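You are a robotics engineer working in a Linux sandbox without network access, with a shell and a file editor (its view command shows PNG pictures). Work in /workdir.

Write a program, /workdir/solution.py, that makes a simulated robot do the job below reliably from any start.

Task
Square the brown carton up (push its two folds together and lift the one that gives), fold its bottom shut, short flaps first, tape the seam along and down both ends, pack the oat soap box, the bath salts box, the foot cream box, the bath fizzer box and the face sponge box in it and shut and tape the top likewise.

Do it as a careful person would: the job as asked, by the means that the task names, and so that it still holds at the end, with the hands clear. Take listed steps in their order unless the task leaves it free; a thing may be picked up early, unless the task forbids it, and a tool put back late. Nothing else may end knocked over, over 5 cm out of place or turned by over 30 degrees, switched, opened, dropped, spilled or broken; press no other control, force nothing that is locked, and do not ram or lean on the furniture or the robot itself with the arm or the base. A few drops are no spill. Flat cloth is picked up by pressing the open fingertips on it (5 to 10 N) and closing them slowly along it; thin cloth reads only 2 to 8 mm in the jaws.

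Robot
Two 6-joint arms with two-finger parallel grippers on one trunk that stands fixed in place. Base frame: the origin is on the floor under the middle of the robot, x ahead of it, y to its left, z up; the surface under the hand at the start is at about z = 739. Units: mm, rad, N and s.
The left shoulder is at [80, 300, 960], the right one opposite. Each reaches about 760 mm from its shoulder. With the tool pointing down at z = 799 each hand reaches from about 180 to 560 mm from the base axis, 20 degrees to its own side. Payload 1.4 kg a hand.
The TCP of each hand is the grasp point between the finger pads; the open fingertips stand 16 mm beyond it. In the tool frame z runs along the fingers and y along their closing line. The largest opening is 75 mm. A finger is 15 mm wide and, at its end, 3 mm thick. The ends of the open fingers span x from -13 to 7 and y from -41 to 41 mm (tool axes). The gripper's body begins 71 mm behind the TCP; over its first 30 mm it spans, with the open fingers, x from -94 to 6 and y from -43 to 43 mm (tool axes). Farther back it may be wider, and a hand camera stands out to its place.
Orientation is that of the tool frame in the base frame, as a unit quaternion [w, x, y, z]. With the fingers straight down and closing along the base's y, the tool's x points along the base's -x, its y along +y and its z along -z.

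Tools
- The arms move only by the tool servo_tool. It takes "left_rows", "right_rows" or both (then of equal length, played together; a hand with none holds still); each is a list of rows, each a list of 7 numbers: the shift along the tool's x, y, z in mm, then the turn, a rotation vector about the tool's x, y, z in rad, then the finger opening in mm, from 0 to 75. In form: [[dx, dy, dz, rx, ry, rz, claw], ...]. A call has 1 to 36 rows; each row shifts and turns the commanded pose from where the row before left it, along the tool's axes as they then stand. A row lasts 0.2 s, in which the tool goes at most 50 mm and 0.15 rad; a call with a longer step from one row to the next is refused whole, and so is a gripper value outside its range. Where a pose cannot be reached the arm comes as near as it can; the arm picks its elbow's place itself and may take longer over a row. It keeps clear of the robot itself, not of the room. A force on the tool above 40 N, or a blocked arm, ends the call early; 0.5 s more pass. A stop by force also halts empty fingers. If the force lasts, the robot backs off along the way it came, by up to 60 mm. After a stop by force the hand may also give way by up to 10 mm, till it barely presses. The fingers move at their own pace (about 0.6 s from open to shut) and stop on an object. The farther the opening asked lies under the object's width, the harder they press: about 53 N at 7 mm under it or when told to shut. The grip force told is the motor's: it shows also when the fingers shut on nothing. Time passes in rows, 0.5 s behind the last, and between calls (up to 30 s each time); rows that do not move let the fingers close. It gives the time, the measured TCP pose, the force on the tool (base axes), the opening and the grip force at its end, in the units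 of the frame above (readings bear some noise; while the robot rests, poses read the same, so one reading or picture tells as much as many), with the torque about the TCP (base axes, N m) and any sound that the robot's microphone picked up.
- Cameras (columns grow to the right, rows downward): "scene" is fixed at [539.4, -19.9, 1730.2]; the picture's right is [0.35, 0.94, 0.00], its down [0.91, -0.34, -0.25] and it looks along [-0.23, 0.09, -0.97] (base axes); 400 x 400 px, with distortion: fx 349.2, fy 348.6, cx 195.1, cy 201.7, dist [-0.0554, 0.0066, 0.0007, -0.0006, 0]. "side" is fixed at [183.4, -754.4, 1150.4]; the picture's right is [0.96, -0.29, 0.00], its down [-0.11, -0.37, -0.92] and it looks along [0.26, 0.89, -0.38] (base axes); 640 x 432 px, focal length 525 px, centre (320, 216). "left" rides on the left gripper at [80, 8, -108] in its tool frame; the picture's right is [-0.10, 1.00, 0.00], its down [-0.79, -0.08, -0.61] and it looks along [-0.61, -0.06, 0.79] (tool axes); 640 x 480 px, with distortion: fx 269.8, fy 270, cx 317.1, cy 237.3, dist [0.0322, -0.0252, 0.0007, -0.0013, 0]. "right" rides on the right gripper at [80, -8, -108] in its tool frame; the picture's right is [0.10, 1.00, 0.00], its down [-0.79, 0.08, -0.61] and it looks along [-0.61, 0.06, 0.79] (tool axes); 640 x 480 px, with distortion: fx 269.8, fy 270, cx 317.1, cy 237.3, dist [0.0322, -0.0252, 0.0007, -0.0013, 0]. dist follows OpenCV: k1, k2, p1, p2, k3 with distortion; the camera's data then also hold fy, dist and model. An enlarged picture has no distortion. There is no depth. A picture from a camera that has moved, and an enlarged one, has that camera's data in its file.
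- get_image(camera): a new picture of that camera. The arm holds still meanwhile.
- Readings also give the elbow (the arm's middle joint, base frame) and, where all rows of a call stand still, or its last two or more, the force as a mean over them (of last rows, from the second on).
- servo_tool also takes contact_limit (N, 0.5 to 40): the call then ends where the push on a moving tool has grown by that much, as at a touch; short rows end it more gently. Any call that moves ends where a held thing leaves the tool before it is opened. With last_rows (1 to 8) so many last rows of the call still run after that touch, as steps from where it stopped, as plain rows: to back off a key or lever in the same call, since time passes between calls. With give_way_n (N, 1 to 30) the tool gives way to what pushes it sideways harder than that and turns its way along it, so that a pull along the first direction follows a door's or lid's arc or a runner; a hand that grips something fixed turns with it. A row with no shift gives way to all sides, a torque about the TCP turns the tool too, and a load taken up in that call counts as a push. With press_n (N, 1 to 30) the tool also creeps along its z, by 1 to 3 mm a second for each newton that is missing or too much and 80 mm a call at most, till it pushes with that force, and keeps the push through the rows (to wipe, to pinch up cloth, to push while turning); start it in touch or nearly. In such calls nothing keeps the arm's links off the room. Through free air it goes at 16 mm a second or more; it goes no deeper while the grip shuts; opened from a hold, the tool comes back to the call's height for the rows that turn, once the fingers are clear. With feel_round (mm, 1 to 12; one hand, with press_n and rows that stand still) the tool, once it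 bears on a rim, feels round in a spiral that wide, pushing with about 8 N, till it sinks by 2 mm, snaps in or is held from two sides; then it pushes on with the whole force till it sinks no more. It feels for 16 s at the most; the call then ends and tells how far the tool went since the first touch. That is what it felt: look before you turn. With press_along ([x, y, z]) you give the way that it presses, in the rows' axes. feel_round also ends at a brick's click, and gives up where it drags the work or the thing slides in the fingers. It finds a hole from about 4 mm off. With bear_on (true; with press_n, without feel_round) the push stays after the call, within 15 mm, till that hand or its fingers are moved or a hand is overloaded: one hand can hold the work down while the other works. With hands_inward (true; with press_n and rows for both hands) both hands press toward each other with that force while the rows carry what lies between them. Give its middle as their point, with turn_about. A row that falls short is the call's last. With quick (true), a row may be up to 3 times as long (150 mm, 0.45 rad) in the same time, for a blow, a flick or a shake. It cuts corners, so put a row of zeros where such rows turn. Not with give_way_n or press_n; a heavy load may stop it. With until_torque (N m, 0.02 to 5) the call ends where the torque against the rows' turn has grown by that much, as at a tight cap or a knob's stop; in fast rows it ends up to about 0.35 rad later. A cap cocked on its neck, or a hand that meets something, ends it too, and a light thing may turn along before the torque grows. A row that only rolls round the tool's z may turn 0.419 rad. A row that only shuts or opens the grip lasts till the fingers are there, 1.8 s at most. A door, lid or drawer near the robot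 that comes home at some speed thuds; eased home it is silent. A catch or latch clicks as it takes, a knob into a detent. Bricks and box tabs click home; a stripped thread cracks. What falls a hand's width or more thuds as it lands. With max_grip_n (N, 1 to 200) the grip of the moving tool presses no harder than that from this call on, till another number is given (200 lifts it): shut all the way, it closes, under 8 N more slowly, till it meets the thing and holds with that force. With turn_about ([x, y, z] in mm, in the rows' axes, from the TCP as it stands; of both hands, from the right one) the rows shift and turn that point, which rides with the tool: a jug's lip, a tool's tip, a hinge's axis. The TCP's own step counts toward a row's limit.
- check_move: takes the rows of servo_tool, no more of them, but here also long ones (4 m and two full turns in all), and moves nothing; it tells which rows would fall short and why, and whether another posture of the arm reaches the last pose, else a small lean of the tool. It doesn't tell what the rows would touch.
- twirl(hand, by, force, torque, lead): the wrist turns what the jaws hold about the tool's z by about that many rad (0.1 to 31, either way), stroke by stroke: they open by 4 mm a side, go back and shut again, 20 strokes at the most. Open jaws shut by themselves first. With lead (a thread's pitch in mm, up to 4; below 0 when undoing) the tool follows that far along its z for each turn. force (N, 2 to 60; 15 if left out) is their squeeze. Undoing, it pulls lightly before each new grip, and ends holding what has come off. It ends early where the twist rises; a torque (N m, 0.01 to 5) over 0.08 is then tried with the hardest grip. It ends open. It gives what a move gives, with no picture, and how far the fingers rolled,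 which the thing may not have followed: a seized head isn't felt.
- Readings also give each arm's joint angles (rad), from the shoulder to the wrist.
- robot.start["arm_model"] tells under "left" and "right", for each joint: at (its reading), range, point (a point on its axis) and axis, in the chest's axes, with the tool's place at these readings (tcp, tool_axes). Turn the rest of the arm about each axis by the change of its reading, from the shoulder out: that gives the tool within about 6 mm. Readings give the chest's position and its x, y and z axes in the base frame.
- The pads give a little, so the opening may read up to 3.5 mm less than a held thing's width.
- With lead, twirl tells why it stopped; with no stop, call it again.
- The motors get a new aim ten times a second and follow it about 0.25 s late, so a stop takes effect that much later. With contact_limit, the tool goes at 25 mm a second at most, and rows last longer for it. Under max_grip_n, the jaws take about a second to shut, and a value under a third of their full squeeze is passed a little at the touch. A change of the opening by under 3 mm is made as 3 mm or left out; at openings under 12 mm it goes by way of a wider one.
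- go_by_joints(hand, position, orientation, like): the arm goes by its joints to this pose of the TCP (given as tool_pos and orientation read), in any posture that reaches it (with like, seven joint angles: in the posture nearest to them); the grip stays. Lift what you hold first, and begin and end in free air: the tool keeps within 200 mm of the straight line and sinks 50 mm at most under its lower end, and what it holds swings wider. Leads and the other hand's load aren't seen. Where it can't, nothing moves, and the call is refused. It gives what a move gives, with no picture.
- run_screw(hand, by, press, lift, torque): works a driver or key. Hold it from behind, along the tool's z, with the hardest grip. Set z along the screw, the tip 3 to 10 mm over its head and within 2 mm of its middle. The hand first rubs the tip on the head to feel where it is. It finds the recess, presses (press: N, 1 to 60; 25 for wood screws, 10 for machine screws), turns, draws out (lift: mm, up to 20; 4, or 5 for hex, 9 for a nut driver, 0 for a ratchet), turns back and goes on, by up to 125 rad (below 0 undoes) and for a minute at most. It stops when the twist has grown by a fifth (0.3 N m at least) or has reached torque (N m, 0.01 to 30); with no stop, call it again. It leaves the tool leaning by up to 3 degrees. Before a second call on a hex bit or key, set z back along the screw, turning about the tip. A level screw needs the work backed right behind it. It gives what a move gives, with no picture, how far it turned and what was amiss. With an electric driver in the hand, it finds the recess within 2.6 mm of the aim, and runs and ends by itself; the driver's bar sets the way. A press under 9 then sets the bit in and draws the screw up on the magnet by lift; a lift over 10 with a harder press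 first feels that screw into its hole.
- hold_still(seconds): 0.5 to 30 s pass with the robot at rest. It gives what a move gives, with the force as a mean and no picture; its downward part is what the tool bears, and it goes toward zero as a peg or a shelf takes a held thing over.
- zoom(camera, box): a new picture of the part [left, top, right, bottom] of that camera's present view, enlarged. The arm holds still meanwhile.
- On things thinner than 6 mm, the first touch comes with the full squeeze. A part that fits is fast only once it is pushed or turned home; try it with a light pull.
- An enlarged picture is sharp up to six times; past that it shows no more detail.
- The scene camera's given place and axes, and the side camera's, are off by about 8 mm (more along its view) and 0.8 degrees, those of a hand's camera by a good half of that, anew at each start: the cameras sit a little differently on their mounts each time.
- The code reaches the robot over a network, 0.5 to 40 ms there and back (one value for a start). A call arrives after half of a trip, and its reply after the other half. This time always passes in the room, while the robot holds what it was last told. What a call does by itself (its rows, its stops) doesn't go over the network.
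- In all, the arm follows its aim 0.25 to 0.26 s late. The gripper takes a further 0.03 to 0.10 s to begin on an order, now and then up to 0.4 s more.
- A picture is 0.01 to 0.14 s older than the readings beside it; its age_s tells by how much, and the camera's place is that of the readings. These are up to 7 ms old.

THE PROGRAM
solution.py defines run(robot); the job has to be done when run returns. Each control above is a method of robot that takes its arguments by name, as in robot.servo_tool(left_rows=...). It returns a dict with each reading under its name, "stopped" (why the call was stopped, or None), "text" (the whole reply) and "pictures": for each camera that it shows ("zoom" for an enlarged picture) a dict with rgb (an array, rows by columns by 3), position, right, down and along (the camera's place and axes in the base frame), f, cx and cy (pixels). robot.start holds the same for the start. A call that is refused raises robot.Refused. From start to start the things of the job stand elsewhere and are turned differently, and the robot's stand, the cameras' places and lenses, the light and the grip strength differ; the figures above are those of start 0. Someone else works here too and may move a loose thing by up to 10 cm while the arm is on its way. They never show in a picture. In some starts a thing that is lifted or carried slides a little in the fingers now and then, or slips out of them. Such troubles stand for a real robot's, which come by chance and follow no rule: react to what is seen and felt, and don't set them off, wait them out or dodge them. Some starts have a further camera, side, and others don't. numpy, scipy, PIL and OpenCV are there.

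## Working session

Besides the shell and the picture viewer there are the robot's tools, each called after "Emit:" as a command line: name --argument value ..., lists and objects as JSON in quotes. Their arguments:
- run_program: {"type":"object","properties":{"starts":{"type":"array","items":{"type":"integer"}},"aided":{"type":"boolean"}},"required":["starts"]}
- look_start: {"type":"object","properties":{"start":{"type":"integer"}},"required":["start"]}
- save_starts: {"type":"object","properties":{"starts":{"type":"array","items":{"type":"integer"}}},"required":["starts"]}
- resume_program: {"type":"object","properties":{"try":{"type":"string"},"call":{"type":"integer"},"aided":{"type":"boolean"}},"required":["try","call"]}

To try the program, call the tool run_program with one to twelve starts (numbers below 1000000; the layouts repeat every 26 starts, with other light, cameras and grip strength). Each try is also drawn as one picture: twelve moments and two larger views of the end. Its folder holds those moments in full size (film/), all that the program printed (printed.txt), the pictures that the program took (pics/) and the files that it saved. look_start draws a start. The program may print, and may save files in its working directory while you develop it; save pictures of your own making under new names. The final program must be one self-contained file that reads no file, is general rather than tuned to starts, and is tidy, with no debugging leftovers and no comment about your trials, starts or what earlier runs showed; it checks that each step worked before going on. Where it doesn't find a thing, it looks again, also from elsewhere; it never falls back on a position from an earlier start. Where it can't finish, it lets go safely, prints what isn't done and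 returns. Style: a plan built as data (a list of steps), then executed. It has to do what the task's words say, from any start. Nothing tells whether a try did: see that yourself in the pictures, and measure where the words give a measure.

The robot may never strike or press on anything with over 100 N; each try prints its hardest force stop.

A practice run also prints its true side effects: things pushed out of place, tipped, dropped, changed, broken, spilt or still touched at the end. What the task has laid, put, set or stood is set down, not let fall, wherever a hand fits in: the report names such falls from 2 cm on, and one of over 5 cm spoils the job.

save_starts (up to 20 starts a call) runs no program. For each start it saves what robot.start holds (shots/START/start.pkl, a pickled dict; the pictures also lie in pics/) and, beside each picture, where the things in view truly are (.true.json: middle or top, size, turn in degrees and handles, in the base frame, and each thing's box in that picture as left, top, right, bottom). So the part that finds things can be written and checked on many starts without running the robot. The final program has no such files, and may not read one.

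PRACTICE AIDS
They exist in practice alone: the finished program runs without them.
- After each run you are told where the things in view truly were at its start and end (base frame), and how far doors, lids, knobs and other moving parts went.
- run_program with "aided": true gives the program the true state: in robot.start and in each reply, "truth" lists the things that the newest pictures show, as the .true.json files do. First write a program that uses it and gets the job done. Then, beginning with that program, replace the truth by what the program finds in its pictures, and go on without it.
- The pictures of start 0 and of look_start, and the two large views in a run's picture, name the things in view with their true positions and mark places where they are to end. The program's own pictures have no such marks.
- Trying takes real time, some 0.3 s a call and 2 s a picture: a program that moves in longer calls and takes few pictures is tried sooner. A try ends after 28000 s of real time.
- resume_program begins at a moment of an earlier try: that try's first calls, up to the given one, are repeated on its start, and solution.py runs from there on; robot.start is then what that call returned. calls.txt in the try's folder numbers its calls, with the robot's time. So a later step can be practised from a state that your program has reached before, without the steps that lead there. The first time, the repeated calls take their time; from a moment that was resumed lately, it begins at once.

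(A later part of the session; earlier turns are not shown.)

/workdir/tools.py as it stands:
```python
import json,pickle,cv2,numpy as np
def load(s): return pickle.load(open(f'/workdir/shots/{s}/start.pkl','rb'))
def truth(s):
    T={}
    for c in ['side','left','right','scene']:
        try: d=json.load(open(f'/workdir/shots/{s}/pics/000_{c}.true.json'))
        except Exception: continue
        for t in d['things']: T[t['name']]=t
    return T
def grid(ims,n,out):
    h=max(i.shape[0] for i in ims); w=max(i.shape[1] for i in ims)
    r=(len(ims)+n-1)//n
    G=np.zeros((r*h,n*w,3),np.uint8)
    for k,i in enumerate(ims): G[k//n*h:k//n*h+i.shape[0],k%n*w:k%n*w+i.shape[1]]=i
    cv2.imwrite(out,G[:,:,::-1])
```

Emit:
run_program --starts '[0]' --aided true

```text
start 0: the program ran to its end; ended at 3 s after 7 calls; force stops 0; side effects: none; picture: runs/003_start0/film.png
truly, at the start (base frame, mm): brown carton middle [398.0, -30.0, 741.0], turned -106.0 degrees; oat soap box middle [334.0, 368.0, 762.0], turned -111.0 degrees; brown carton inside top [355.0, -18.0, 818.0], turned -106.0 degrees; bath salts box middle [418.0, 337.0, 765.0], turned -106.0 degrees; foot cream box middle [344.0, 260.0, 762.0], turned 163.0 degrees; bath fizzer box middle [274.0, 200.0, 766.0], turned 157.0 degrees; face sponge box middle [359.0, 172.0, 761.0], turned 166.0 degrees; gift tray middle [348.0, 273.0, 746.0], turned 161.0 degrees; brown carton left bottom flap middle [326.0, 27.0, 748.0], turned to 0.0 degrees (shut 90.0, open 0.0); brown carton front bottom flap middle [313.0, -6.0, 741.0], turned to 0.0 degrees (shut 90.0, open 0.0); brown carton back bottom flap middle [272.0, -151.0, 750.0], turned to 0.0 degrees (shut 90.0, open 0.0);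 brown carton left wall middle [408.0, 4.0, 748.0], turned to 2.0 degrees (shut 90.0, open 0.0); brown carton right bottom flap middle [267.0, -185.0, 744.0], turned to -0.0 degrees (shut 90.0, open 0.0); brown carton back wall middle [358.0, -174.0, 750.0], turned to 178.0 degrees (shut 90.0, open 0.0); brown carton right wall middle [348.0, -208.0, 744.0], turned to 2.0 degrees (shut 90.0, open 0.0); brown carton left top flap middle [489.0, -19.0, 748.0], turned to 0.0 degrees (shut 90.0, open 0.0)
truly, at the end (base frame, mm): brown carton middle [398.0, -30.0, 741.0], turned -106.0 degrees; oat soap box middle [334.0, 368.0, 762.0], turned -111.0 degrees; brown carton inside top [355.0, -18.0, 818.0], turned -106.0 degrees; bath salts box middle [418.0, 337.0, 765.0], turned -106.0 degrees; foot cream box middle [344.0, 260.0, 762.0], turned 163.0 degrees; bath fizzer box middle [274.0, 200.0, 766.0], turned 157.0 degrees; face sponge box middle [359.0, 172.0, 761.0], turned 166.0 degrees; gift tray middle [348.0, 273.0, 746.0], turned 161.0 degrees; red tape gun middle [466.0, -403.0, 775.0], turned -7.0 degrees; tape tray middle [466.0, -402.0, 746.0], turned -99.0 degrees; brown carton right wall middle [348.0, -208.0, 744.0], turned to 2.0 degrees (shut 90.0, open 0.0); brown carton right bottom flap middle [267.0, -185.0, 744.0], turned to -0.0 degrees (shut 90.0, open 0.0); brown carton right top flap middle [430.0, -231.0, 744.0], turned to -0.0 degrees (shut 90.0, open 0.0); brown carton back wall middle [358.0, -174.0, 750.0], turned to 178.0 degrees (shut 90.0, open 0.0); brown carton back bottom flap middle [272.0, -151.0, 750.0], turned to 0.0 degrees (shut 90.0, open 0.0); brown carton left bottom flap middle [326.0, 27.0, 748.0], turned to 0.0 degrees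 (shut 90.0, open 0.0)
truly, parts that move: brown carton left bottom flap turns from 90 (shut) to 0 (open) degrees: 0 at the start, 0 to 0 on the way, 0 at the end; brown carton front bottom flap turns from 90 (shut) to 0 (open) degrees: 0 at the start, 0 to 0 on the way, 0 at the end; brown carton back bottom flap turns from 90 (shut) to 0 (open) degrees: 0 at the start, 0 to 0 on the way, 0 at the end; brown carton left wall turns from 90 (shut) to 0 (open) degrees: 2 at the start, 2 to 2 on the way, 2 at the end; brown carton right bottom flap turns from 90 (shut) to 0 (open) degrees: -0 at the start, -0 to -0 on the way, -0 at the end; brown carton back wall turns from 90 (shut) to 0 (open) degrees: 178 at the start, 178 to 178 on the way, 178 at the end; brown carton right wall turns from 90 (shut) to 0 (open) degrees: 2 at the start, 2 to 2 on the way, 2 at the end; brown carton left top flap turns from 90 (shut) to 0 (open) degrees: 0 at the start, 0 to 0 on the way, 0 at the end
 0, 'foot_top_z': [746.0, 778.0]}, {'name': 'brown carton inside', 'top': [355.0, -18.0, 818.0], 'size': [208.0, 138.0], 'yaw': -106.0}, {'name': 'bath salts box', 'centre': [418.0, 337.0, 765.0], 'size': [90.0, 50.0, 38.0], 'yaw': -106.0, 'tilt': 0, 'foot_top_z': [746.0, 784.0]}, {'name': 'foot cream box', 'centre': [344.0, 260.0, 762.0], 'size': [115.0, 36.0, 32.0], 'yaw': 163.0, 'tilt': 0, 'foot_top_z': [746.0, 778.0]}, {'name': 'bath fizzer box', 'centre': [274.0, 200.0, 766.0], 'size': [50.0, 50.0, 40.0], 'yaw': 157.0, 'tilt': 0, 'foot_top_z': [746.0, 786.0]}, {'name': 'face sponge box', 'centre': [359.0, 172.0, 761.0], 'size': [55.0, 45.0, 30.0], 'yaw': 166.0, 'tilt': 0, 'foot_top_z': [746.0, 776.0]}, {'name': 'gift tray', 'centre': [348.0, 273.0, 746.0], 'size': [190.0, 280.0, 13.0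], 'yaw': 161.0, 'tilt': 0, 'foot_top_z': [739.0, 752.0]}, {'name': 'red tape gun', 'centre': [466.0, -403.0, 775.0], 'size': [307.0, 125.0, 58.0], 'yaw': -7.0, 'tilt': 0, 'foot_top_z': [746.0, 804.0], 'handles': [[371.0, -410.0, 775.0]]}, {'name': 'tape tray', 'centre': [466.0, -402.0, 746.0], 'size': [170.0, 335.0, 13.0], 'yaw': -99.0, 'tilt': 0, 'foot_top_z': [739.0, 752.0]}, {'name': 'brown carton right wall', 'centre': [348.0, -208.0, 744.0], 'moves': 'turns', 'axis': [-0.96, 0.27, 0.0], 'pivot': [369.0, -136.0, 743.0], 'now': 2.0, 'shut_open': [90.0, 0.0]}, {'name': 'brown carton right bottom flap', 'centre': [267.0, -185.0, 744.0], 'handles': [[244.0, -154.0, 743.0]], 'moves': 'turns', 'axis': [0.27, 0.96, -0.03], 'pivot': [303.0, -196.0, 744.0], 'now': -0.0, 'shut_open': [90.0, 0.0]}, {'name': 'brown carton right top flap', 'centre': [430.0, -231.0, 744.0], 'handles': [[459.0, -239.0, 744.0]], 'moves': 'turns', 'axis': [-0.27, -0.96, 0.03], 'pivot': [394.0, -221.0, 744.0], 'now': -0.0, 'shut_open': [90.0, 0.0]}, {'name': 'brown carton back wall', 'centre': [358.0, -174.0, 750.0], 'moves': 'turns', 'axis': [-0.96, 0.27, 0.0], 'pivot': [328.0, -280.0, 748.0], 'now': 178.0, 'shut_open': [90.0, 0.0]}, {'name': 'brown carton back bottom flap', 'centre': [272.0, -151.0, 750.0], 'handles': [[234.0, -177.0, 750.0]], 'moves': 'turns', 'axis': [-0.27, -0.96, 0.0], 'pivot': [309.0, -161.0, 750.0], 'now': 0.0, 'shut_open': [90.0, 0.0]}, {'name': 'brown carton left bottom flap', 'centre': [326.0, 27.0, 748.0], 'handles': [[291.0, 11.0, 748.0]], 'moves': 'turns', 'axis': [-0.27, -0.96, 0.03], 'pivot': [363.0, 16.0, 748.0], 'now': 0.0, 'shut_open': [90.0, 0.0]}], 'pictures': {}}
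```

```bash
cd /workdir/runs/003_start0; ls -R .; cut -c1-600 printed.txt | grep -v "^left_\|^right_\|^chest"; cat calls.txt
```

```text
.:
calls.txt
film
film.png
pics
printed.txt
solution.py

./film:
00_0s.png
01_0s.png
02_0s.png
03_0s.png
04_0s.png
05_0s.png
06_3s.png
07_3s.png
08_3s.png
09_3s.png
10_3s.png
11_3s.png

./pics:
000_left.json
000_left.png
000_right.json
000_right.png
000_scene.json
000_scene.png
000_side.json
000_side.png
001_zoom.json
001_zoom.png
002_zoom.json
002_zoom.png
003_zoom.json
003_zoom.png
005_right.json
005_right.png
006_side.json
006_side.png
['Refused', 'start']
[{'name': 'brown carton', 'centre': [398.0, -30.0, 741.0], 'size': [220.0, 101.0, 4.0], 'yaw': -106.0, 'tilt': 0, 'foot_top_z': [739.0, 743.0]}, {'name': 'oat soap box', 'centre': [334.0, 368.0, 762.0], 'size': [82.0, 52.0, 32.0], 'yaw': -111.0, 'tilt': 0, 'foot_top_z': [746.0, 778.0]}, {'name': 'brown carton inside', 'top': [355.0, -18.0, 818.0], 'size': [208.0, 138.0], 'yaw': -106.0}, {'name': 'bath salts box', 'centre': [418.0, 337.0, 765.0], 'size': [90.0, 50.0, 38.0], 'yaw': -106.0, 'tilt': 0, 'foot_top_z': [746.0, 784.0]}, {'name': 'foot cream box', 'centre': [344.0, 260.0, 762.0], 'size
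2.46 times; it has an f, cx and cy of its own
{'position': array([ 183.4, -754.4, 1150.4]), 'right': array([ 0.9584, -0.2855,  0.    ]), 'down': array([-0.1093, -0.3668, -0.9239]), 'along': array([ 0.2638,  0.8854, -0.3827]), 'f': 1291.6, 'cx': -135.4, 'cy': 372.3, 'age_s': 0.065} (432, 640, 3)
2.94 times; it has an f, cx and cy of its own
{'position': array([ 539.4,  -19.9, 1730.2]), 'right': array([0.3539, 0.9353, 0.    ]), 'down': array([ 0.9056, -0.3427, -0.25  ]), 'along': array([-0.2338,  0.0885, -0.9683]), 'f': 1026.9, 'cx': 591.9, 'cy': -172.2, 'age_s': 0.123} (400, 400, 3)
clock: 2.6
right joints allow a turn about the tool's z of: [2.618, -1.571]
taken
[{'name': 'brown carton', 'centre': [398.0, -30.0, 741.0], 'size': [220.0, 101.0, 4.0], 'yaw': -106.0, 'tilt': 0, 'foot_top_z': [739.0, 743.0]}, {'name': 'oat soap box', 'centre': [334.0, 368.0, 762.0], 'size': [82.0, 52.0, 32.0], 'yaw': -111.0, 'tilt': 0, 'foot_top_z': [746.0, 778.0]}, {'name': 'brown carton inside', 'top': [355.0, -18.0, 818.0], 'size': [208.0, 138.0], 'yaw': -106.0}, {'name': 'bath salts box', 'centre': [418.0, 337.0, 765.0], 'size': [90.0, 50.0, 38.0], 'yaw': -106.0, 'tilt': 0, 'foot_top_z': [746.0, 784.0]}, {'name': 'foot cream box', 'centre': [344.0, 260.0, 762.0], 'size
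{'stopped': None, 'text': 'right hand would fall short: row 1 (row 1: joint 4 at its end (1 is at the shoulder); short by 416.0 mm and 0.0 rad; no clear posture reaches the last pose from here)', 'right hand would fall short': 'row 1 (row 1: joint 4 at its end (1 is at the shoulder); short by 416.0 mm and 0.0 rad; no clear posture reaches the last pose from here)', 'truth': [{'name': 'brown carton', 'centre': [398.0, -30.0, 741.0], 'size': [220.0, 101.0, 4.0], 'yaw': -106.0, 'tilt': 0, 'foot_top_z': [739.0, 743.0]}, {'name': 'oat soap box', 'centre': [334.0, 368.0, 762.0], 'size': [82.0, 52.0,
1 0.0 s zoom
2 0.1 s zoom
3 0.1 s zoom
4 2.6 s servo_tool
5 2.6 s get_image
6 2.6 s get_image
7 2.6 s check_move
```

```bash
cd /workdir; cat >> tools.py <<'E'
def rd(p): return cv2.imread(p)[:,:,::-1].copy()
if __name__=='__main__':
    import sys
    n=int(sys.argv[1]); sc=float(sys.argv[2])
    ims=[]
    for p in sys.argv[3:]:
        i=rd(p); i=cv2.resize(i,None,fx=sc,fy=sc,interpolation=cv2.INTER_AREA if sc<1 else cv2.INTER_CUBIC)
        cv2.putText(i,p.split('/')[-1][:-4],(3,14),0,0.5,(255,255,0),1); ims.append(i)
    grid(ims,n,'/workdir/v/a.png')
E
P=runs/003_start0/pics; python3 tools.py 2 1.2 $P/001_zoom.png $P/002_zoom.png $P/003_zoom.png $P/005_right.png
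```

```text
(no output)
```

View /workdir/v/a.png

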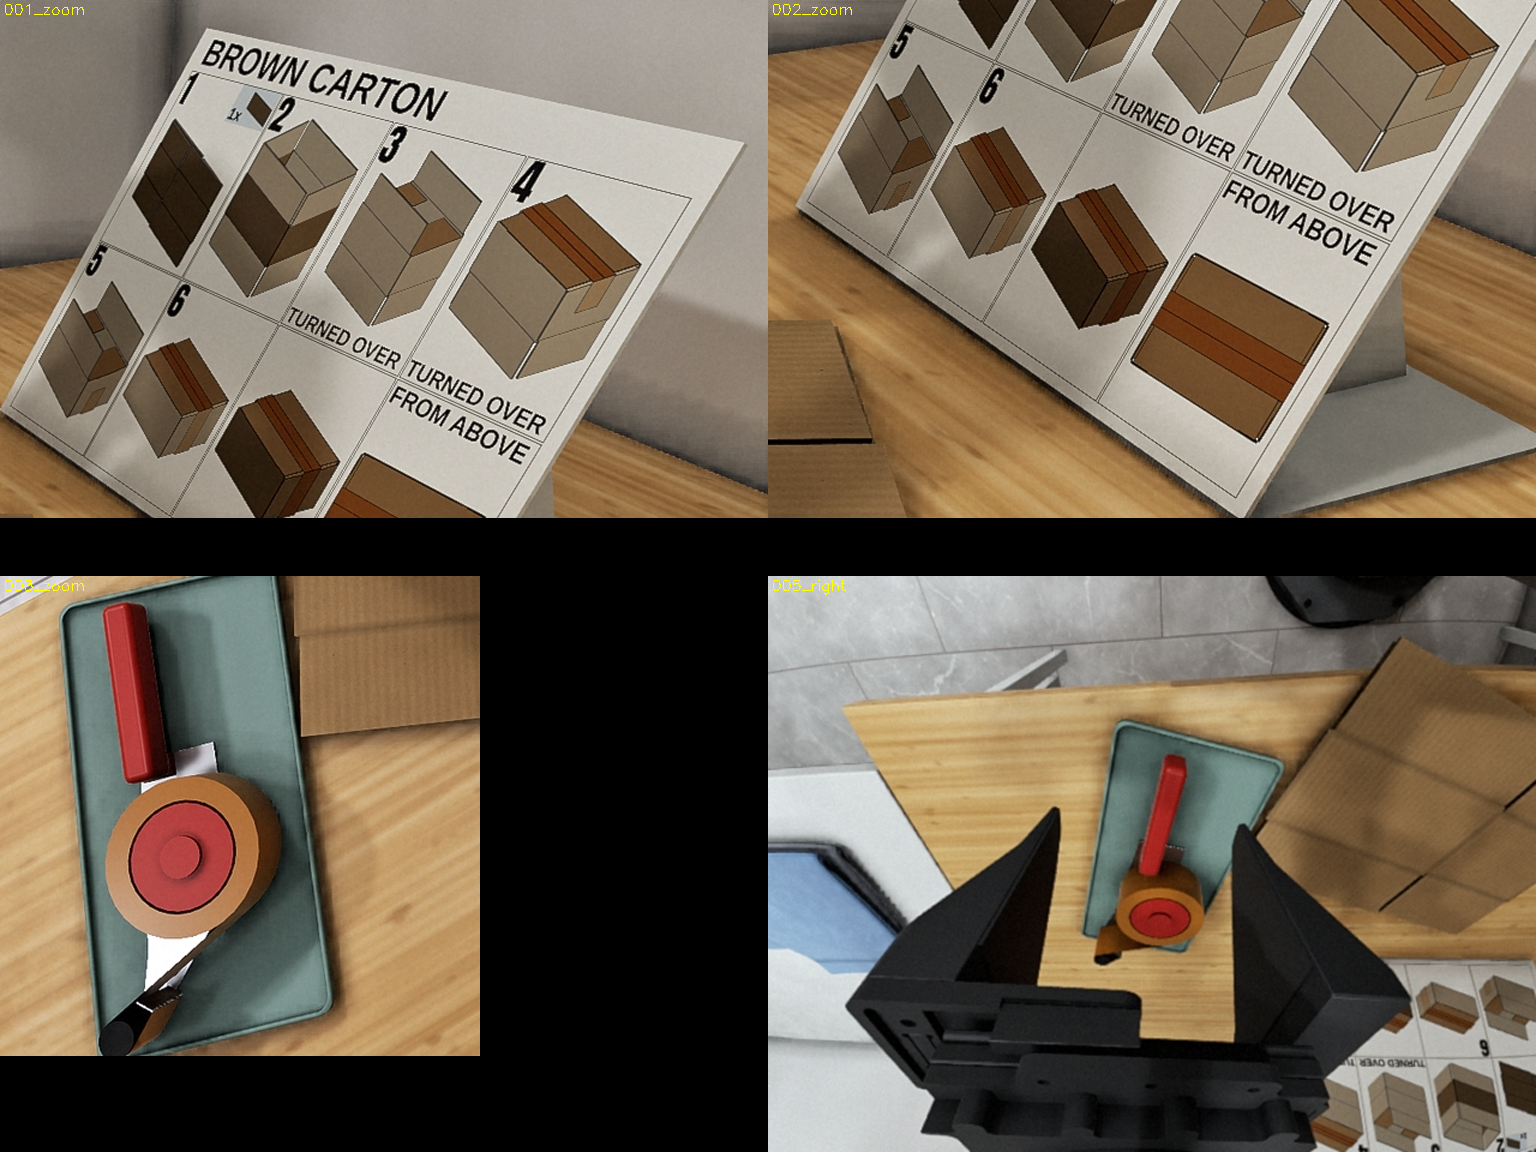

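```bash
cd /workdir; python3 -c "
from tools import *
np.set_printoptions(precision=2,suppress=True,linewidth=150)
for s in [0,1,5,9,17]:
  S=load(s)
  for h in ['left','right']:
    m=S['arm_model'][h]; P=np.array(m['point']); A=np.array(m['axis']); q=np.array(m['at']); R=np.array(m['tool_axes']).T; t=np.array(m['tcp'])
    # wrist pt
    M=np.c_[A[5],-A[6]]; x=np.linalg.lstsq(M,P[6]-P[5],rcond=None)[0]; W=P[5]+A[5]*x[0]
    rad=np.cross(A[1],[0,0,1])
    ang=lambda v:np.arctan2(v[2],v@rad)
    a1=ang(P[3]-P[1]);a2=ang(P[4]-P[3]);a3=ang(W-P[4])
    print(s,h,P[0],np.linalg.norm(P[3]-P[1]).round(1),np.linalg.norm(P[4]-P[3]).round(1),np.linalg.norm(W-P[4]).round(1),R.T@(W-t),R.T@A[6],(W-P[0])@A[1].round(3), 'a1+q1 %.4f a2-a1-q3 %.4f a3-a2+q4 %.4f'%(a1+q[1],a2-a1+q[3],a3-a2+q[4]), S['chest position'],S[h+'_tool_pos'],S[h+'_orientation'])
"; python3 -c "import mujoco" ; python3 -c "import numba"; python3 -c "import matplotlib; print('mpl')"; which gcc g++ cc
```

```text
0 left [ 60.  300.  -40.9] 264.0 252.3 74.0 [ -44.     -0.05 -166.27] [-0. -0. -1.] -0.18596234209645335 a1+q1 1.5710 a2-a1-q3 0.2399 a3-a2+q4 -0.2411 [0.1, -0.1, 960.1] [365.9, 307.1, 953.6] [0.001, 0.0, 1.0, 0.002]
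0 right [  60.  -300.   -40.9] 264.0 252.2 74.0 [ -44.01   -0.06 -166.26] [0. 0. 1.] 0.09131752769108285 a1+q1 1.5712 a2-a1-q3 0.2399 a3-a2+q4 -0.2398 [0.1, -0.1, 960.1] [269.6, -18.4, 952.3] [-0.006, -0.002, 1.0, -0.006]
1 left [ 60.  300.  -40.9] 264.0 252.3 74.0 [ -44.04   -0.03 -166.38] [ 0.  0. -1.] 0.01116566800078341 a1+q1 1.5709 a2-a1-q3 0.2403 a3-a2+q4 -0.2397 [0.1, 0.2, 959.9] [366.1, 253.5, 941.7] [0.003, -0.001, 1.0, 0.004]
1 right [  60.  -300.   -40.9] 264.0 252.2 74.0 [ -44.01    0.01 -166.34] [-0.  0.  1.] 0.11973966650134449 a1+q1 1.5707 a2-a1-q3 0.2403 a3-a2+q4 -0.2397 [0.1, 0.2, 959.9] [316.8, -101.7, 942.7] [-0.002, -0.001, 1.0, 0.004]
5 left [ 60.  300.  -40.9] 264.0 252.3 73.9 [ -43.98    0.05 -166.35] [ 0. -0. -1.] 0.11793949869850451 a1+q1 1.5710 a2-a1-q3 0.2399 a3-a2+q4 -0.2401 [0.0, 0.1, 960.2] [323.2, 293.9, 947.7] [-0.001, -0.001, 1.0, 0.003]
5 right [  60.  -300.   -40.9] 264.0 252.3 74.1 [ -43.91   -0.01 -166.21] [0. 0. 1.] 0.11764530658337241 a1+q1 1.5710 a2-a1-q3 0.2403 a3-a2+q4 -0.2406 [0.0, 0.1, 960.2] [272.1, -1.6, 947.1] [-0.002, -0.001, 1.0, 0.0]
9 left [ 60.  300.  -40.9] 264.1 252.2 74.1 [ -43.98    0.06 -166.24] [ 0.  0. -1.] -0.0233623231214015 a1+q1 1.5706 a2-a1-q3 0.2403 a3-a2+q4 -0.2403 [-0.1, -0.1, 960.0] [322.6, 83.4, 960.0] [0.0, 0.002, 1.0, -0.002]
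9 right [  60.  -300.   -40.9] 264.0 252.3 74.0 [ -44.07    0.03 -166.24] [ 0. -0.  1.] -0.1700198264482131 a1+q1 1.5709 a2-a1-q3 0.2397 a3-a2+q4 -0.2394 [-0.1, -0.1, 960.0] [320.2, -228.9, 959.3] [-0.002, 0.001, 1.0, 0.002]
17 left [ 60.  300.  -40.9] 264.0 252.2 74.0 [ -44.      0.01 -166.25] [ 0. -0. -1.] 0.01751414032800489 a1+q1 1.5708 a2-a1-q3 0.2403 a3-a2+q4 -0.2394 [-0.0, -0.2, 959.9] [272.7, 414.3, 982.4] [-0.002, -0.003, 1.0, 0.002]
17 right [  60.  -300.   -40.9] 264.0 252.2 74.0 [ -44.01   -0.07 -166.33] [ 0. -0.  1.] 0.07066019395852538 a1+q1 1.5708 a2-a1-q3 0.2399 a3-a2+q4 -0.2407 [-0.0, -0.2, 959.9] [271.3, 26.4, 966.2] [0.0, -0.003, 1.0, -0.001]Traceback (most recent call last):
  File "<string>", line 1, in <module>
    import numba
ModuleNotFoundError: No module named 'numba'
Traceback (most recent call last):
  File "<string>", line 1, in <module>
    import matplotlib; print('mpl')
    ^^^^^^^^^^^^^^^^^
ModuleNotFoundError: No module named 'matplotlib'
which: no gcc in (/usr/local/sbin:/usr/local/bin:/usr/sbin:/usr/bin:/sbin:/bin)
which: no g++ in (/usr/local/sbin:/usr/local/bin:/usr/sbin:/usr/bin:/sbin:/bin)
which: no cc in (/usr/local/sbin:/usr/local/bin:/usr/sbin:/usr/bin:/sbin:/bin)
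```

```bash
cd /workdir; mkdir -p dev; cat > dev/kin.py <<'E'
import numpy as np
from scipy.spatial.transform import Rotation as Rot
np.set_printoptions(precision=1,suppress=True,linewidth=170)
UP=np.array([0,0,1.]); SIDE={'left':1,'right':-1}
LO=np.array([-2.58,-1.535,0.035,-1.535,0.035,-2.059]); HI=np.array([3.02,2.059,3.054,1.535,3.106,2.059])
def vec(*a): return np.array(a,float)
def unit(v): v=np.asarray(v,float); return v/np.linalg.norm(v)
def rot(axis,deg): return Rot.from_rotvec(unit(axis)*np.radians(deg)).as_matrix()
def frame(z,x):
    z=unit(z); x=np.asarray(x,float); x=unit(x-z*(x@z)); return np.c_[x,np.cross(z,x),z]
def quat2R(q): return Rot.from_quat([q[1],q[2],q[3],q[0]]).as_matrix()
def R2quat(R): q=Rot.from_matrix(R).as_quat(); return [q[3],q[0],q[1],q[2]]
DOWN=frame([0,0,-1],[-1,0,0])
def fk(hand,q):
    s=-SIDE[hand]; az=s*q[0]; r=vec(np.cos(az),np.sin(az),0); n=vec(-r[1],r[0],0)
    d=lambda a:r*np.cos(a)+UP*np.sin(a)
    a1=np.pi/2-q[1]; a2=a1-q[2]+0.24; a3=a2-q[3]-0.24
    sh=vec(60,300*SIDE[hand],960)+20*r; el=sh+264*d(a1); w4=el+252.2*d(a2); W=w4+74*d(a3)
    out=d(a3+np.pi/2); b=q[4]-np.pi/2
    z=Rot.from_rotvec(-s*out*b).apply(d(a3)); x=Rot.from_rotvec(s*z*q[5]).apply(-out)
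    R=np.c_[x,np.cross(z,x),z]
    return W+R@vec(44,0,166.3),R,[sh,el,w4,W]
def ik(hand,p,R):
    s=-SIDE[hand]; W=p-R@vec(44,0,166.3); v=W-vec(60,300*SIDE[hand],960)
    az=np.arctan2(v[1],v[0]); r=vec(np.cos(az),np.sin(az),0); n=vec(-r[1],r[0],0); z=R[:,2]
    a3=np.arctan2(z[2],z@r)
    if a3>2: a3-=2*np.pi
    out=-r*np.sin(a3)+UP*np.cos(a3)
    b=np.arcsin(np.clip(-s*(z@n),-1,1))
    q5=s*np.arctan2(np.cross(-out,R[:,0])@z,-out@R[:,0])
    u=v@r-20-74*np.cos(a3); h=v[2]-74*np.sin(a3); D=np.hypot(u,h)
    c=(D*D-264**2-252.2**2)/(2*264*252.2); e=np.arccos(np.clip(c,-1,1))
    a1=np.arctan2(h,u)+np.arctan2(252.2*np.sin(e),264+252.2*np.cos(e)); a2=a1-e
    q=vec(s*az,np.pi/2-a1,e+0.24,a2-a3-0.24,np.pi/2+b,q5)
    m=np.minimum(q-LO,HI-q)
    return q,min(m.min(),(512-D)/150)
E
cat > dev/lib.py <<'E'
from kin import *
import cv2,pickle,time
class Bot:
    def __init__(s,robot):
        s.r=robot; s.last=robot.start; s.cmd={}; s.grip={}; s.T={}
        if 'left_tool_pos' not in s.last: s.last=robot.hold_still(seconds=0.5)
        s.note(s.last)
        for h in SIDE: s.cmd[h]=s.pose(h); s.grip[h]=75. if s.last[h+'_width']>73 else (0. if s.last[h+'_grasp_force']>3 else s.last[h+'_width'])
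    def note(s,r):
        if 'left_tool_pos' in r: s.last=r
        if 'truth' in r: s.T={t['name'].replace('brown carton ',''):t for t in r['truth']}
        return r
    def pose(s,h): return np.array(s.last[h+'_tool_pos'],float),quat2R(s.last[h+'_orientation'])
    def force(s,h): return np.array(s.last[h+'_force'],float)
    def q(s,h): return np.delete(np.array(s.last[h+'_joint angles']),2)
    def img(s,c): return s.note(s.r.get_image(camera=c))['pictures'][c]
    def zoom(s,c,box): return s.note(s.r.zoom(camera=c,box=[int(b) for b in box]))['pictures']['zoom']
    def servo(s,**k): return s.note(s.r.servo_tool(**k))
E
python3 -c "
import sys; sys.path.insert(0,'dev')
from tools import *; from kin import *
np.set_printoptions(precision=3)
for s in [0,9,17]:
  S=load(s)
  for h in ['left','right']:
    q=np.delete(S[h+'_joint angles'],2); p,R,_=fk(h,q); print(p-S[h+'_tool_pos'],Rot.from_matrix(R.T@quat2R(S[h+'_orientation'])).as_rotvec(),ik(h,p,R)[0]-q)
    m=S['arm_model'][h]; q2=np.array(m['at'])+[.3,.2,0,-.3,-.4,.5,.6]; t=np.array(m['tcp']); R=np.array(m['tool_axes']).T
    for j in range(6,-1,-1):
        M=Rot.from_rotvec(np.array(m['axis'][j])*(q2[j]-m['at'][j])).as_matrix(); t=M@(t-m['point'][j])+m['point'][j]; R=M@R
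    p,R2,_=fk(h,np.delete(q2,2)); print('  ',p-t,Rot.from_matrix(R.T@R2).as_rotvec(),ik(h,p,R2)[0]-np.delete(q2,2))
"
cat > solution.py <<'E'
import sys; sys.path.insert(0,'/workdir/dev')
from lib import *
def run(robot):
    b=Bot(robot); h='right'
    def st(n): 
        p,R=b.pose(h); print(n,p,np.degrees(Rot.from_matrix(DOWN.T@R).as_rotvec()),b.force(h),b.last[h+'_ft_torque'],b.last['stopped'],b.pose('left')[0],'%.1f'%(time.time()-t0))
    t0=time.time()
    st('start')
    for i in range(3):
        b.servo(right_rows=[[0,0,0,0,0,0,75]]); st('zero')
    for i in range(2):
        b.servo(right_rows=[[-25,0,0,0,0,0,75]]*4); st('x+100')
    for i in range(3):
        b.servo(right_rows=[[0,0,0,0,0,0,75]]); st('zero')
    for i in range(4):
        b.servo(right_rows=[[0,0,-2,0,0,0,75]]); st('up2')
    for i in range(4):
        b.servo(right_rows=[[0,0,2,0,0,0,75]]); st('dn2')
    for i in range(4):
        b.servo(right_rows=[[0,2,0,0,0,0,75]]); st('y2')
    for i in range(4):
        b.servo(right_rows=[[0,-2,0,0,0,0,75]]); st('y-2')
    b.servo(right_rows=[[25,0,25,0,0,0,75]]*4); st('x-100 z-100')
    print(b.last['text'])
    b.zoom('side',[150,0,450,200])
    b.servo(right_rows=[[0,0,0,0,0,0.15,75]]*8); st('roll')
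    b.zoom('side',[150,0,450,200])
    b.servo(right_rows=[[0,0,0,0,0,0,0]]*2); st('shut')
    b.zoom('side',[150,0,450,200]); b.img('right')
    b.servo(right_rows=[[0,0,0,0,0,-0.15,0]]*8); st('roll')
    b.zoom('side',[150,0,450,200]); b.img('side')
E
```

```text
[-0.017 -0.531  0.049] [-0.001 -0.    -0.002] [ 0. -0.  0. -0.  0.  0.]
   [  0.047  -0.051 959.9  ] [ 0. -0.  0.] [-0.  0. -0. -0.  0. -0.]
[ 0.215 -0.347 -0.411] [-0.    -0.002 -0.002] [0. 0. 0. 0. 0. 0.]
   [ -0.023  -0.042 959.889] [ 0.  0. -0.] [ 0. -0. -0.  0.  0. -0.]
[-0.55   0.228 -0.358] [ 0.001 -0.003  0.001] [-0. -0.  0.  0.  0. -0.]
   [ -0.046   0.053 959.947] [ 0. -0.  0.] [ 0. -0.  0.  0.  0.  0.]
[ 0.462  0.007 -0.037] [-0.001 -0.001 -0.   ] [ 0. -0.  0.  0.  0.  0.]
   [  0.032  -0.057 959.993] [-0. -0.  0.] [ 0. -0. -0.  0.  0. -0.]
[ 0.23  -0.286 -0.213] [-0.001 -0.001 -0.003] [ 0. -0.  0. -0.  0.  0.]
   [ -0.07    0.039 959.903] [ 0.  0. -0.] [ 0. -0.  0. -0.  0.  0.]
[-0.005 -0.12  -0.258] [-0.     0.001 -0.002] [-0. -0.  0. -0.  0.  0.]
   [ -0.079  -0.032 960.   ] [-0.  0.  0.] [ 0. -0.  0. -0.  0.  0.]
```

Emit:
run_program --starts '[0]' --aided true

```text
start 0: the program ran to its end; ended at 25 s after 34 calls; force stops 0; side effects: none; picture: runs/004_start0/film.png
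truly, at the start (base frame, mm): brown carton middle [398.0, -30.0, 741.0], turned -106.0 degrees; oat soap box middle [334.0, 368.0, 762.0], turned -111.0 degrees; brown carton inside top [355.0, -18.0, 818.0], turned -106.0 degrees; bath salts box middle [418.0, 337.0, 765.0], turned -106.0 degrees; foot cream box middle [344.0, 260.0, 762.0], turned 163.0 degrees; bath fizzer box middle [274.0, 200.0, 766.0], turned 157.0 degrees; face sponge box middle [359.0, 172.0, 761.0], turned 166.0 degrees; gift tray middle [348.0, 273.0, 746.0], turned 161.0 degrees; brown carton left bottom flap middle [326.0, 27.0, 748.0], turned to 0.0 degrees (shut 90.0, open 0.0); brown carton front bottom flap middle [313.0, -6.0, 741.0], turned to 0.0 degrees (shut 90.0, open 0.0); brown carton back bottom flap middle [272.0, -151.0, 750.0], turned to 0.0 degrees (shut 90.0, open 0.0); brown carton left wall middle [408.0, 4.0, 748.0], turned to 2.0 degrees (shut 90.0, open 0.0); brown carton right bottom flap middle [267.0, -185.0, 744.0], turned to -0.0 degrees (shut 90.0, open 0.0); brown carton back wall middle [358.0, -174.0, 750.0], turned to 178.0 degrees (shut 90.0, open 0.0); brown carton right wall middle [348.0, -208.0, 744.0], turned to 2.0 degrees (shut 90.0, open 0.0); brown carton left top flap middle [489.0, -19.0, 748.0], turned to 0.0 degrees (shut 90.0, open 0.0)
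truly, at the end (base frame, mm): brown carton middle [398.0, -30.0, 741.0], turned -106.0 degrees; oat soap box middle [334.0, 368.0, 762.0], turned -111.0 degrees; brown carton inside top [355.0, -18.0, 818.0], turned -106.0 degrees; bath salts box middle [418.0, 337.0, 765.0], turned -106.0 degrees; foot cream box middle [344.0, 260.0, 762.0], turned 163.0 degrees; bath fizzer box middle [274.0, 200.0, 766.0], turned 157.0 degrees; face sponge box middle [359.0, 172.0, 761.0], turned 166.0 degrees; brown carton front bottom flap middle [313.0, -6.0, 741.0], turned to 0.0 degrees (shut 90.0, open 0.0); brown carton left bottom flap middle [326.0, 27.0, 748.0], turned to 0.0 degrees (shut 90.0, open 0.0); brown carton left wall middle [408.0, 4.0, 748.0], turned to 2.0 degrees (shut 90.0, open 0.0); brown carton back bottom flap middle [272.0, -151.0, 750.0], turned to 0.0 degrees (shut 90.0, open 0.0); brown carton right bottom flap middle [267.0, -185.0, 744.0], turned to -0.0 degrees (shut 90.0, open 0.0); brown carton back wall middle [358.0, -174.0, 750.0], turned to 178.0 degrees (shut 90.0, open 0.0); gift tray middle [348.0, 273.0, 746.0], turned 161.0 degrees; brown carton right wall middle [348.0, -208.0, 744.0], turned to 2.0 degrees (shut 90.0, open 0.0); brown carton left top flap middle [489.0, -19.0, 748.0], turned to 0.0 degrees (shut 90.0, open 0.0)
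truly, parts that move: brown carton left bottom flap turns from 90 (shut) to 0 (open) degrees: 0 at the start, 0 to 0 on the way, 0 at the end; brown carton front bottom flap turns from 90 (shut) to 0 (open) degrees: 0 at the start, 0 to 0 on the way, 0 at the end; brown carton back bottom flap turns from 90 (shut) to 0 (open) degrees: 0 at the start, 0 to 0 on the way, 0 at the end; brown carton left wall turns from 90 (shut) to 0 (open) degrees: 2 at the start, 2 to 2 on the way, 2 at the end; brown carton right bottom flap turns from 90 (shut) to 0 (open) degrees: -0 at the start, -0 to -0 on the way, -0 at the end; brown carton back wall turns from 90 (shut) to 0 (open) degrees: 178 at the start, 178 to 178 on the way, 178 at the end; brown carton right wall turns from 90 (shut) to 0 (open) degrees: 2 at the start, 2 to 2 on the way, 2 at the end; brown carton left top flap turns from 90 (shut) to 0 (open) degrees: 0 at the start, 0 to 0 on the way, 0 at the end
0.01, -0.05] None [365.9 307.2 953.6] 5.8
dn2 [375.8 -19.9 950.5] [0.2 0.5 0. ] [2.9 1.9 0.5] [-0.03, 0.01, 0.01] None [365.9 307.2 953.6] 6.2
dn2 [376.  -19.7 948.5] [0.3 0.5 0. ] [ 0.5 -0.2  0.9] [0.0, 0.02, -0.01] None [365.9 307.2 953.6] 6.6
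dn2 [375.2 -19.4 945.6] [ 0.3  0.5 -0.1] [2.9 1.8 0.3] [-0.01, 0.04, 0.02] None [365.9 307.2 953.6] 7.2
dn2 [375.4 -19.8 943.5] [ 0.3  0.6 -0.1] [-0.9  0.2 -0.6] [-0.01, 0.03, 0.03] None [365.9 307.2 953.6] 7.6
y2 [375.8 -18.8 944.2] [ 0.3  0.3 -0.1] [-0.8 -0.3 -0.6] [0.03, 0.02, 0.0] None [365.9 307.2 953.6] 8.1
y2 [376.1 -17.2 945.5] [ 0.1  0.2 -0.1] [-0.9 -1.1 -0.3] [0.01, 0.0, 0.0] None [365.9 307.2 953.6] 8.6
y2 [377.  -15.5 946.1] [ 0.   0.1 -0.1] [-2.2 -1.8 -0.1] [-0.01, -0.01, 0.02] None [365.9 307.2 953.6] 9.0
y2 [376.1 -13.2 945.5] [ 0.   0.1 -0.1] [-0.9 -0.5  0.6] [-0.02, -0.01, 0.03] None [365.9 307.2 953.6] 9.5
y-2 [375.5 -14.3 944.2] [ 0.2  0.3 -0.1] [ 0.6  0.2 -0.2] [-0.04, 0.01, -0.02] None [365.9 307.2 953.6] 9.9
y-2 [374.7 -16.3 942.7] [0.3 0.6 0. ] [ 1.1  1.  -0.1] [-0.02, -0.01, -0.02] None [365.9 307.2 953.6] 10.3
y-2 [374.7 -17.3 943.2] [ 0.3  0.6 -0.1] [1.1 0.7 0.2] [0.03, 0.03, 0.0] None [365.9 307.2 953.6] 10.9
y-2 [374.3 -19.6 942.7] [0.3 0.6 0. ] [-3.2 -1.9 -0.3] [0.03, -0.03, 0.0] None [365.9 307.2 953.6] 11.4
x-100 z-100 [275.4 -21.4 844.5] [ 0.2  0.5 -0.1] [ 1.4  0.8 -0.7] [-0.01, 0.04, 0.02] None [365.9 307.2 953.6] 12.2
clock: 19.1
left_tool_pos: [365.9, 307.2, 953.6]
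left_orientation: [0.001, 0.0, 1.0, 0.002]
left_force: [0.1, 0.5, -0.7]
left_ft_torque: [0.04, -0.01, 0.03]
left_width: 74.9
left_grasp_force: 0.1
left_joint angles: [-0.017, 0.3, 0.0, 1.583, 1.257, 1.574, -0.019]
left_elbow: [157.9, 301.9, 1212.1]
right_tool_pos: [275.4, -21.4, 844.5]
right_orientation: [-0.004, -0.001, 1.0, -0.002]
right_force: [1.4, 0.8, -0.7]
right_ft_torque: [-0.01, 0.04, 0.02]
right_width: 74.9
right_grasp_force: 0.1
right_joint angles: [0.82, 0.527, 0.0, 1.709, 0.915, 1.567, 0.817]
right_elbow: [164.2, -188.0, 1187.9]
right joints allow a turn about the tool's z of: [1.222, -2.967]
chest position: [0.1, -0.1, 960.1]
chest axes: [[1.0, 0.0, 0.0], [0.0, 1.0, 0.0], [0.0, 0.0, 1.0]]
roll [275.4 -21.2 844.4] [ 0.7  0.1 68.5] [ 1.7  0.8 -0.5] [0.0, 0.01, 0.04] None [365.9 307.2 953.6] 13.9
shut [274.9 -20.6 845. ] [ 0.7  0.1 68.6] [ 0.7  0.2 -0.5] [-0.01, -0.01, 0.04] None [365.9 307.2 953.6] 15.1
roll [275.6 -20.3 846.9] [0.1 0.2 0. ] [-1.4 -0.8 -0.7] [0.0, -0.03, -0.04] None [365.9 307.2 953.6] 17.5
```

```bash
cd /workdir; head -13 runs/004_start0/printed.txt | cut -c1-70; P=runs/004_start0/pics; python3 tools.py 2 1 $P/*zoom.png
```

```text
start [269.6 -18.4 952.3] [ 0.7  0.7 -0.2] [ 0.9 -0.4 -0.3] [0.01, 0.0
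zero [269.5 -18.4 952.3] [ 0.7  0.7 -0.1] [0.3 0.5 0.3] [0.0, -0.03, 0
zero [269.5 -18.4 952.3] [ 0.7  0.7 -0.1] [-1.   0.1 -1.8] [0.01, -0.0
zero [269.5 -18.4 952.3] [ 0.7  0.7 -0.1] [ 0.2 -0.4 -0.8] [0.03, 0.02
x+100 [366.9 -19.8 952.7] [0.6 0.7 0. ] [-4.6 -4.4 -2.4] [0.05, -0.04,
x+100 [374.5 -19.4 950.4] [0.5 0.5 0. ] [-3.2 -1.7 -2.4] [0.02, 0.0, 0
zero [374.7 -19.3 950.7] [0.5 0.5 0. ] [-0.7  0.5 -1. ] [0.03, 0.01, -
zero [374.7 -19.3 950.7] [0.5 0.5 0. ] [-0.7 -0.2 -0.4] [-0.01, 0.02, 
zero [374.7 -19.3 950.7] [0.5 0.5 0. ] [-1.9 -1.6  0.1] [-0.02, -0.01,
up2 [375.  -19.3 951.1] [0.5 0.5 0. ] [3.4 3.5 0.6] [-0.01, 0.04, -0.0
up2 [375.4 -20.  951.3] [0.2 0.5 0. ] [4.1 2.8 0.9] [-0.05, 0.02, -0.0
up2 [374.9 -19.9 950.8] [ 0.3  0.5 -0.1] [-2.1 -0.9 -0.7] [-0.03, 0.0,
up2 [375.1 -20.  951. ] [0.3 0.5 0. ] [-0.2  0.5  0.2] [-0.02, -0.01, 
```

View /workdir/v/a.png

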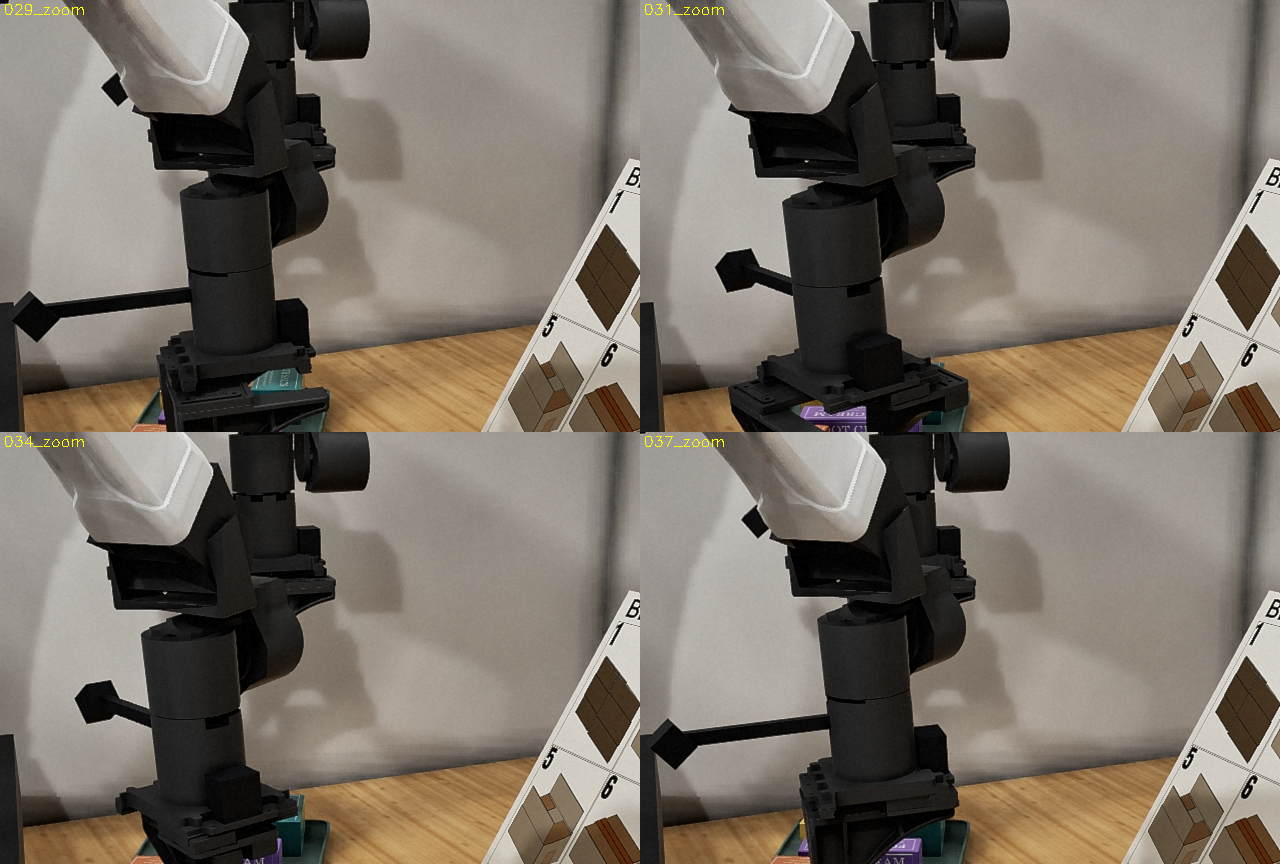

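```bash
cd /workdir; cat > solution.py <<'E'
import sys; sys.path.insert(0,'/workdir/dev')
from lib import *
def run(robot):
    b=Bot(robot); h='right'
    def st(n): 
        p,R=b.pose(h); print(n,p,np.degrees(Rot.from_matrix(DOWN.T@R).as_rotvec()),b.force(h),b.last[h+'_ft_torque'],b.last['stopped'])
    b.servo(right_rows=[[0,-25,10,0,0,0,75]]*8); st('mv')
    b.zoom('side',[170,100,470,300])
    b.servo(right_rows=[[0,0,0,0,0,0.15,75]]*10); st('roll')
    b.zoom('side',[170,100,470,300])
    b.servo(right_rows=[[0,0,0,0,0,0,0]]*2); st('shut')
    b.zoom('side',[170,100,470,300])
    b.servo(right_rows=[[0,0,0,0,0,-0.15,0]]*10); st('roll')
    b.servo(right_rows=[[-15,0,20,0,0,0,0]]*5); st('mv')
    for i in range(7):
        b.servo(right_rows=[[0,0,5,0,0,0,0]]+[[0]*7]*2); st('dn5')
    b.zoom('side',[240,250,420,370])
    for i in range(2):
        b.servo(right_rows=[[0]*7]*2); st('zero')
    for i in range(3):
        b.servo(right_rows=[[0,5,0,0,0,0,0]]+[[0]*7]*2); st('y5')
    for i in range(3):
        b.servo(right_rows=[[0,-5,0,0,0,0,0]]+[[0]*7]*2); st('y-5')
    for i in range(7):
        b.servo(right_rows=[[0,0,-5,0,0,0,0]]+[[0]*7]*2); st('up5')
    b.servo(right_rows=[[0,0,5,0,0,0,0]]*10,contact_limit=5); st('contact'); print(b.last['text'][:200])
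    b.servo(right_rows=[[0]*7]*2); st('zero')
    b.servo(right_rows=[[0,0,-10,0,0,0,0]]+[[0]*7]*2); st('up10')
    b.servo(right_rows=[[0]*7]*10,press_n=8); st('press'); print(b.last['text'][:200],b.last['text'][-300:])
    b.servo(right_rows=[[0]*7]*2); st('zero')
    b.servo(right_rows=[[0,0,-10,0,0,0,0]]+[[0]*7]*2); st('up10')
E
```

```text
(no output)
```

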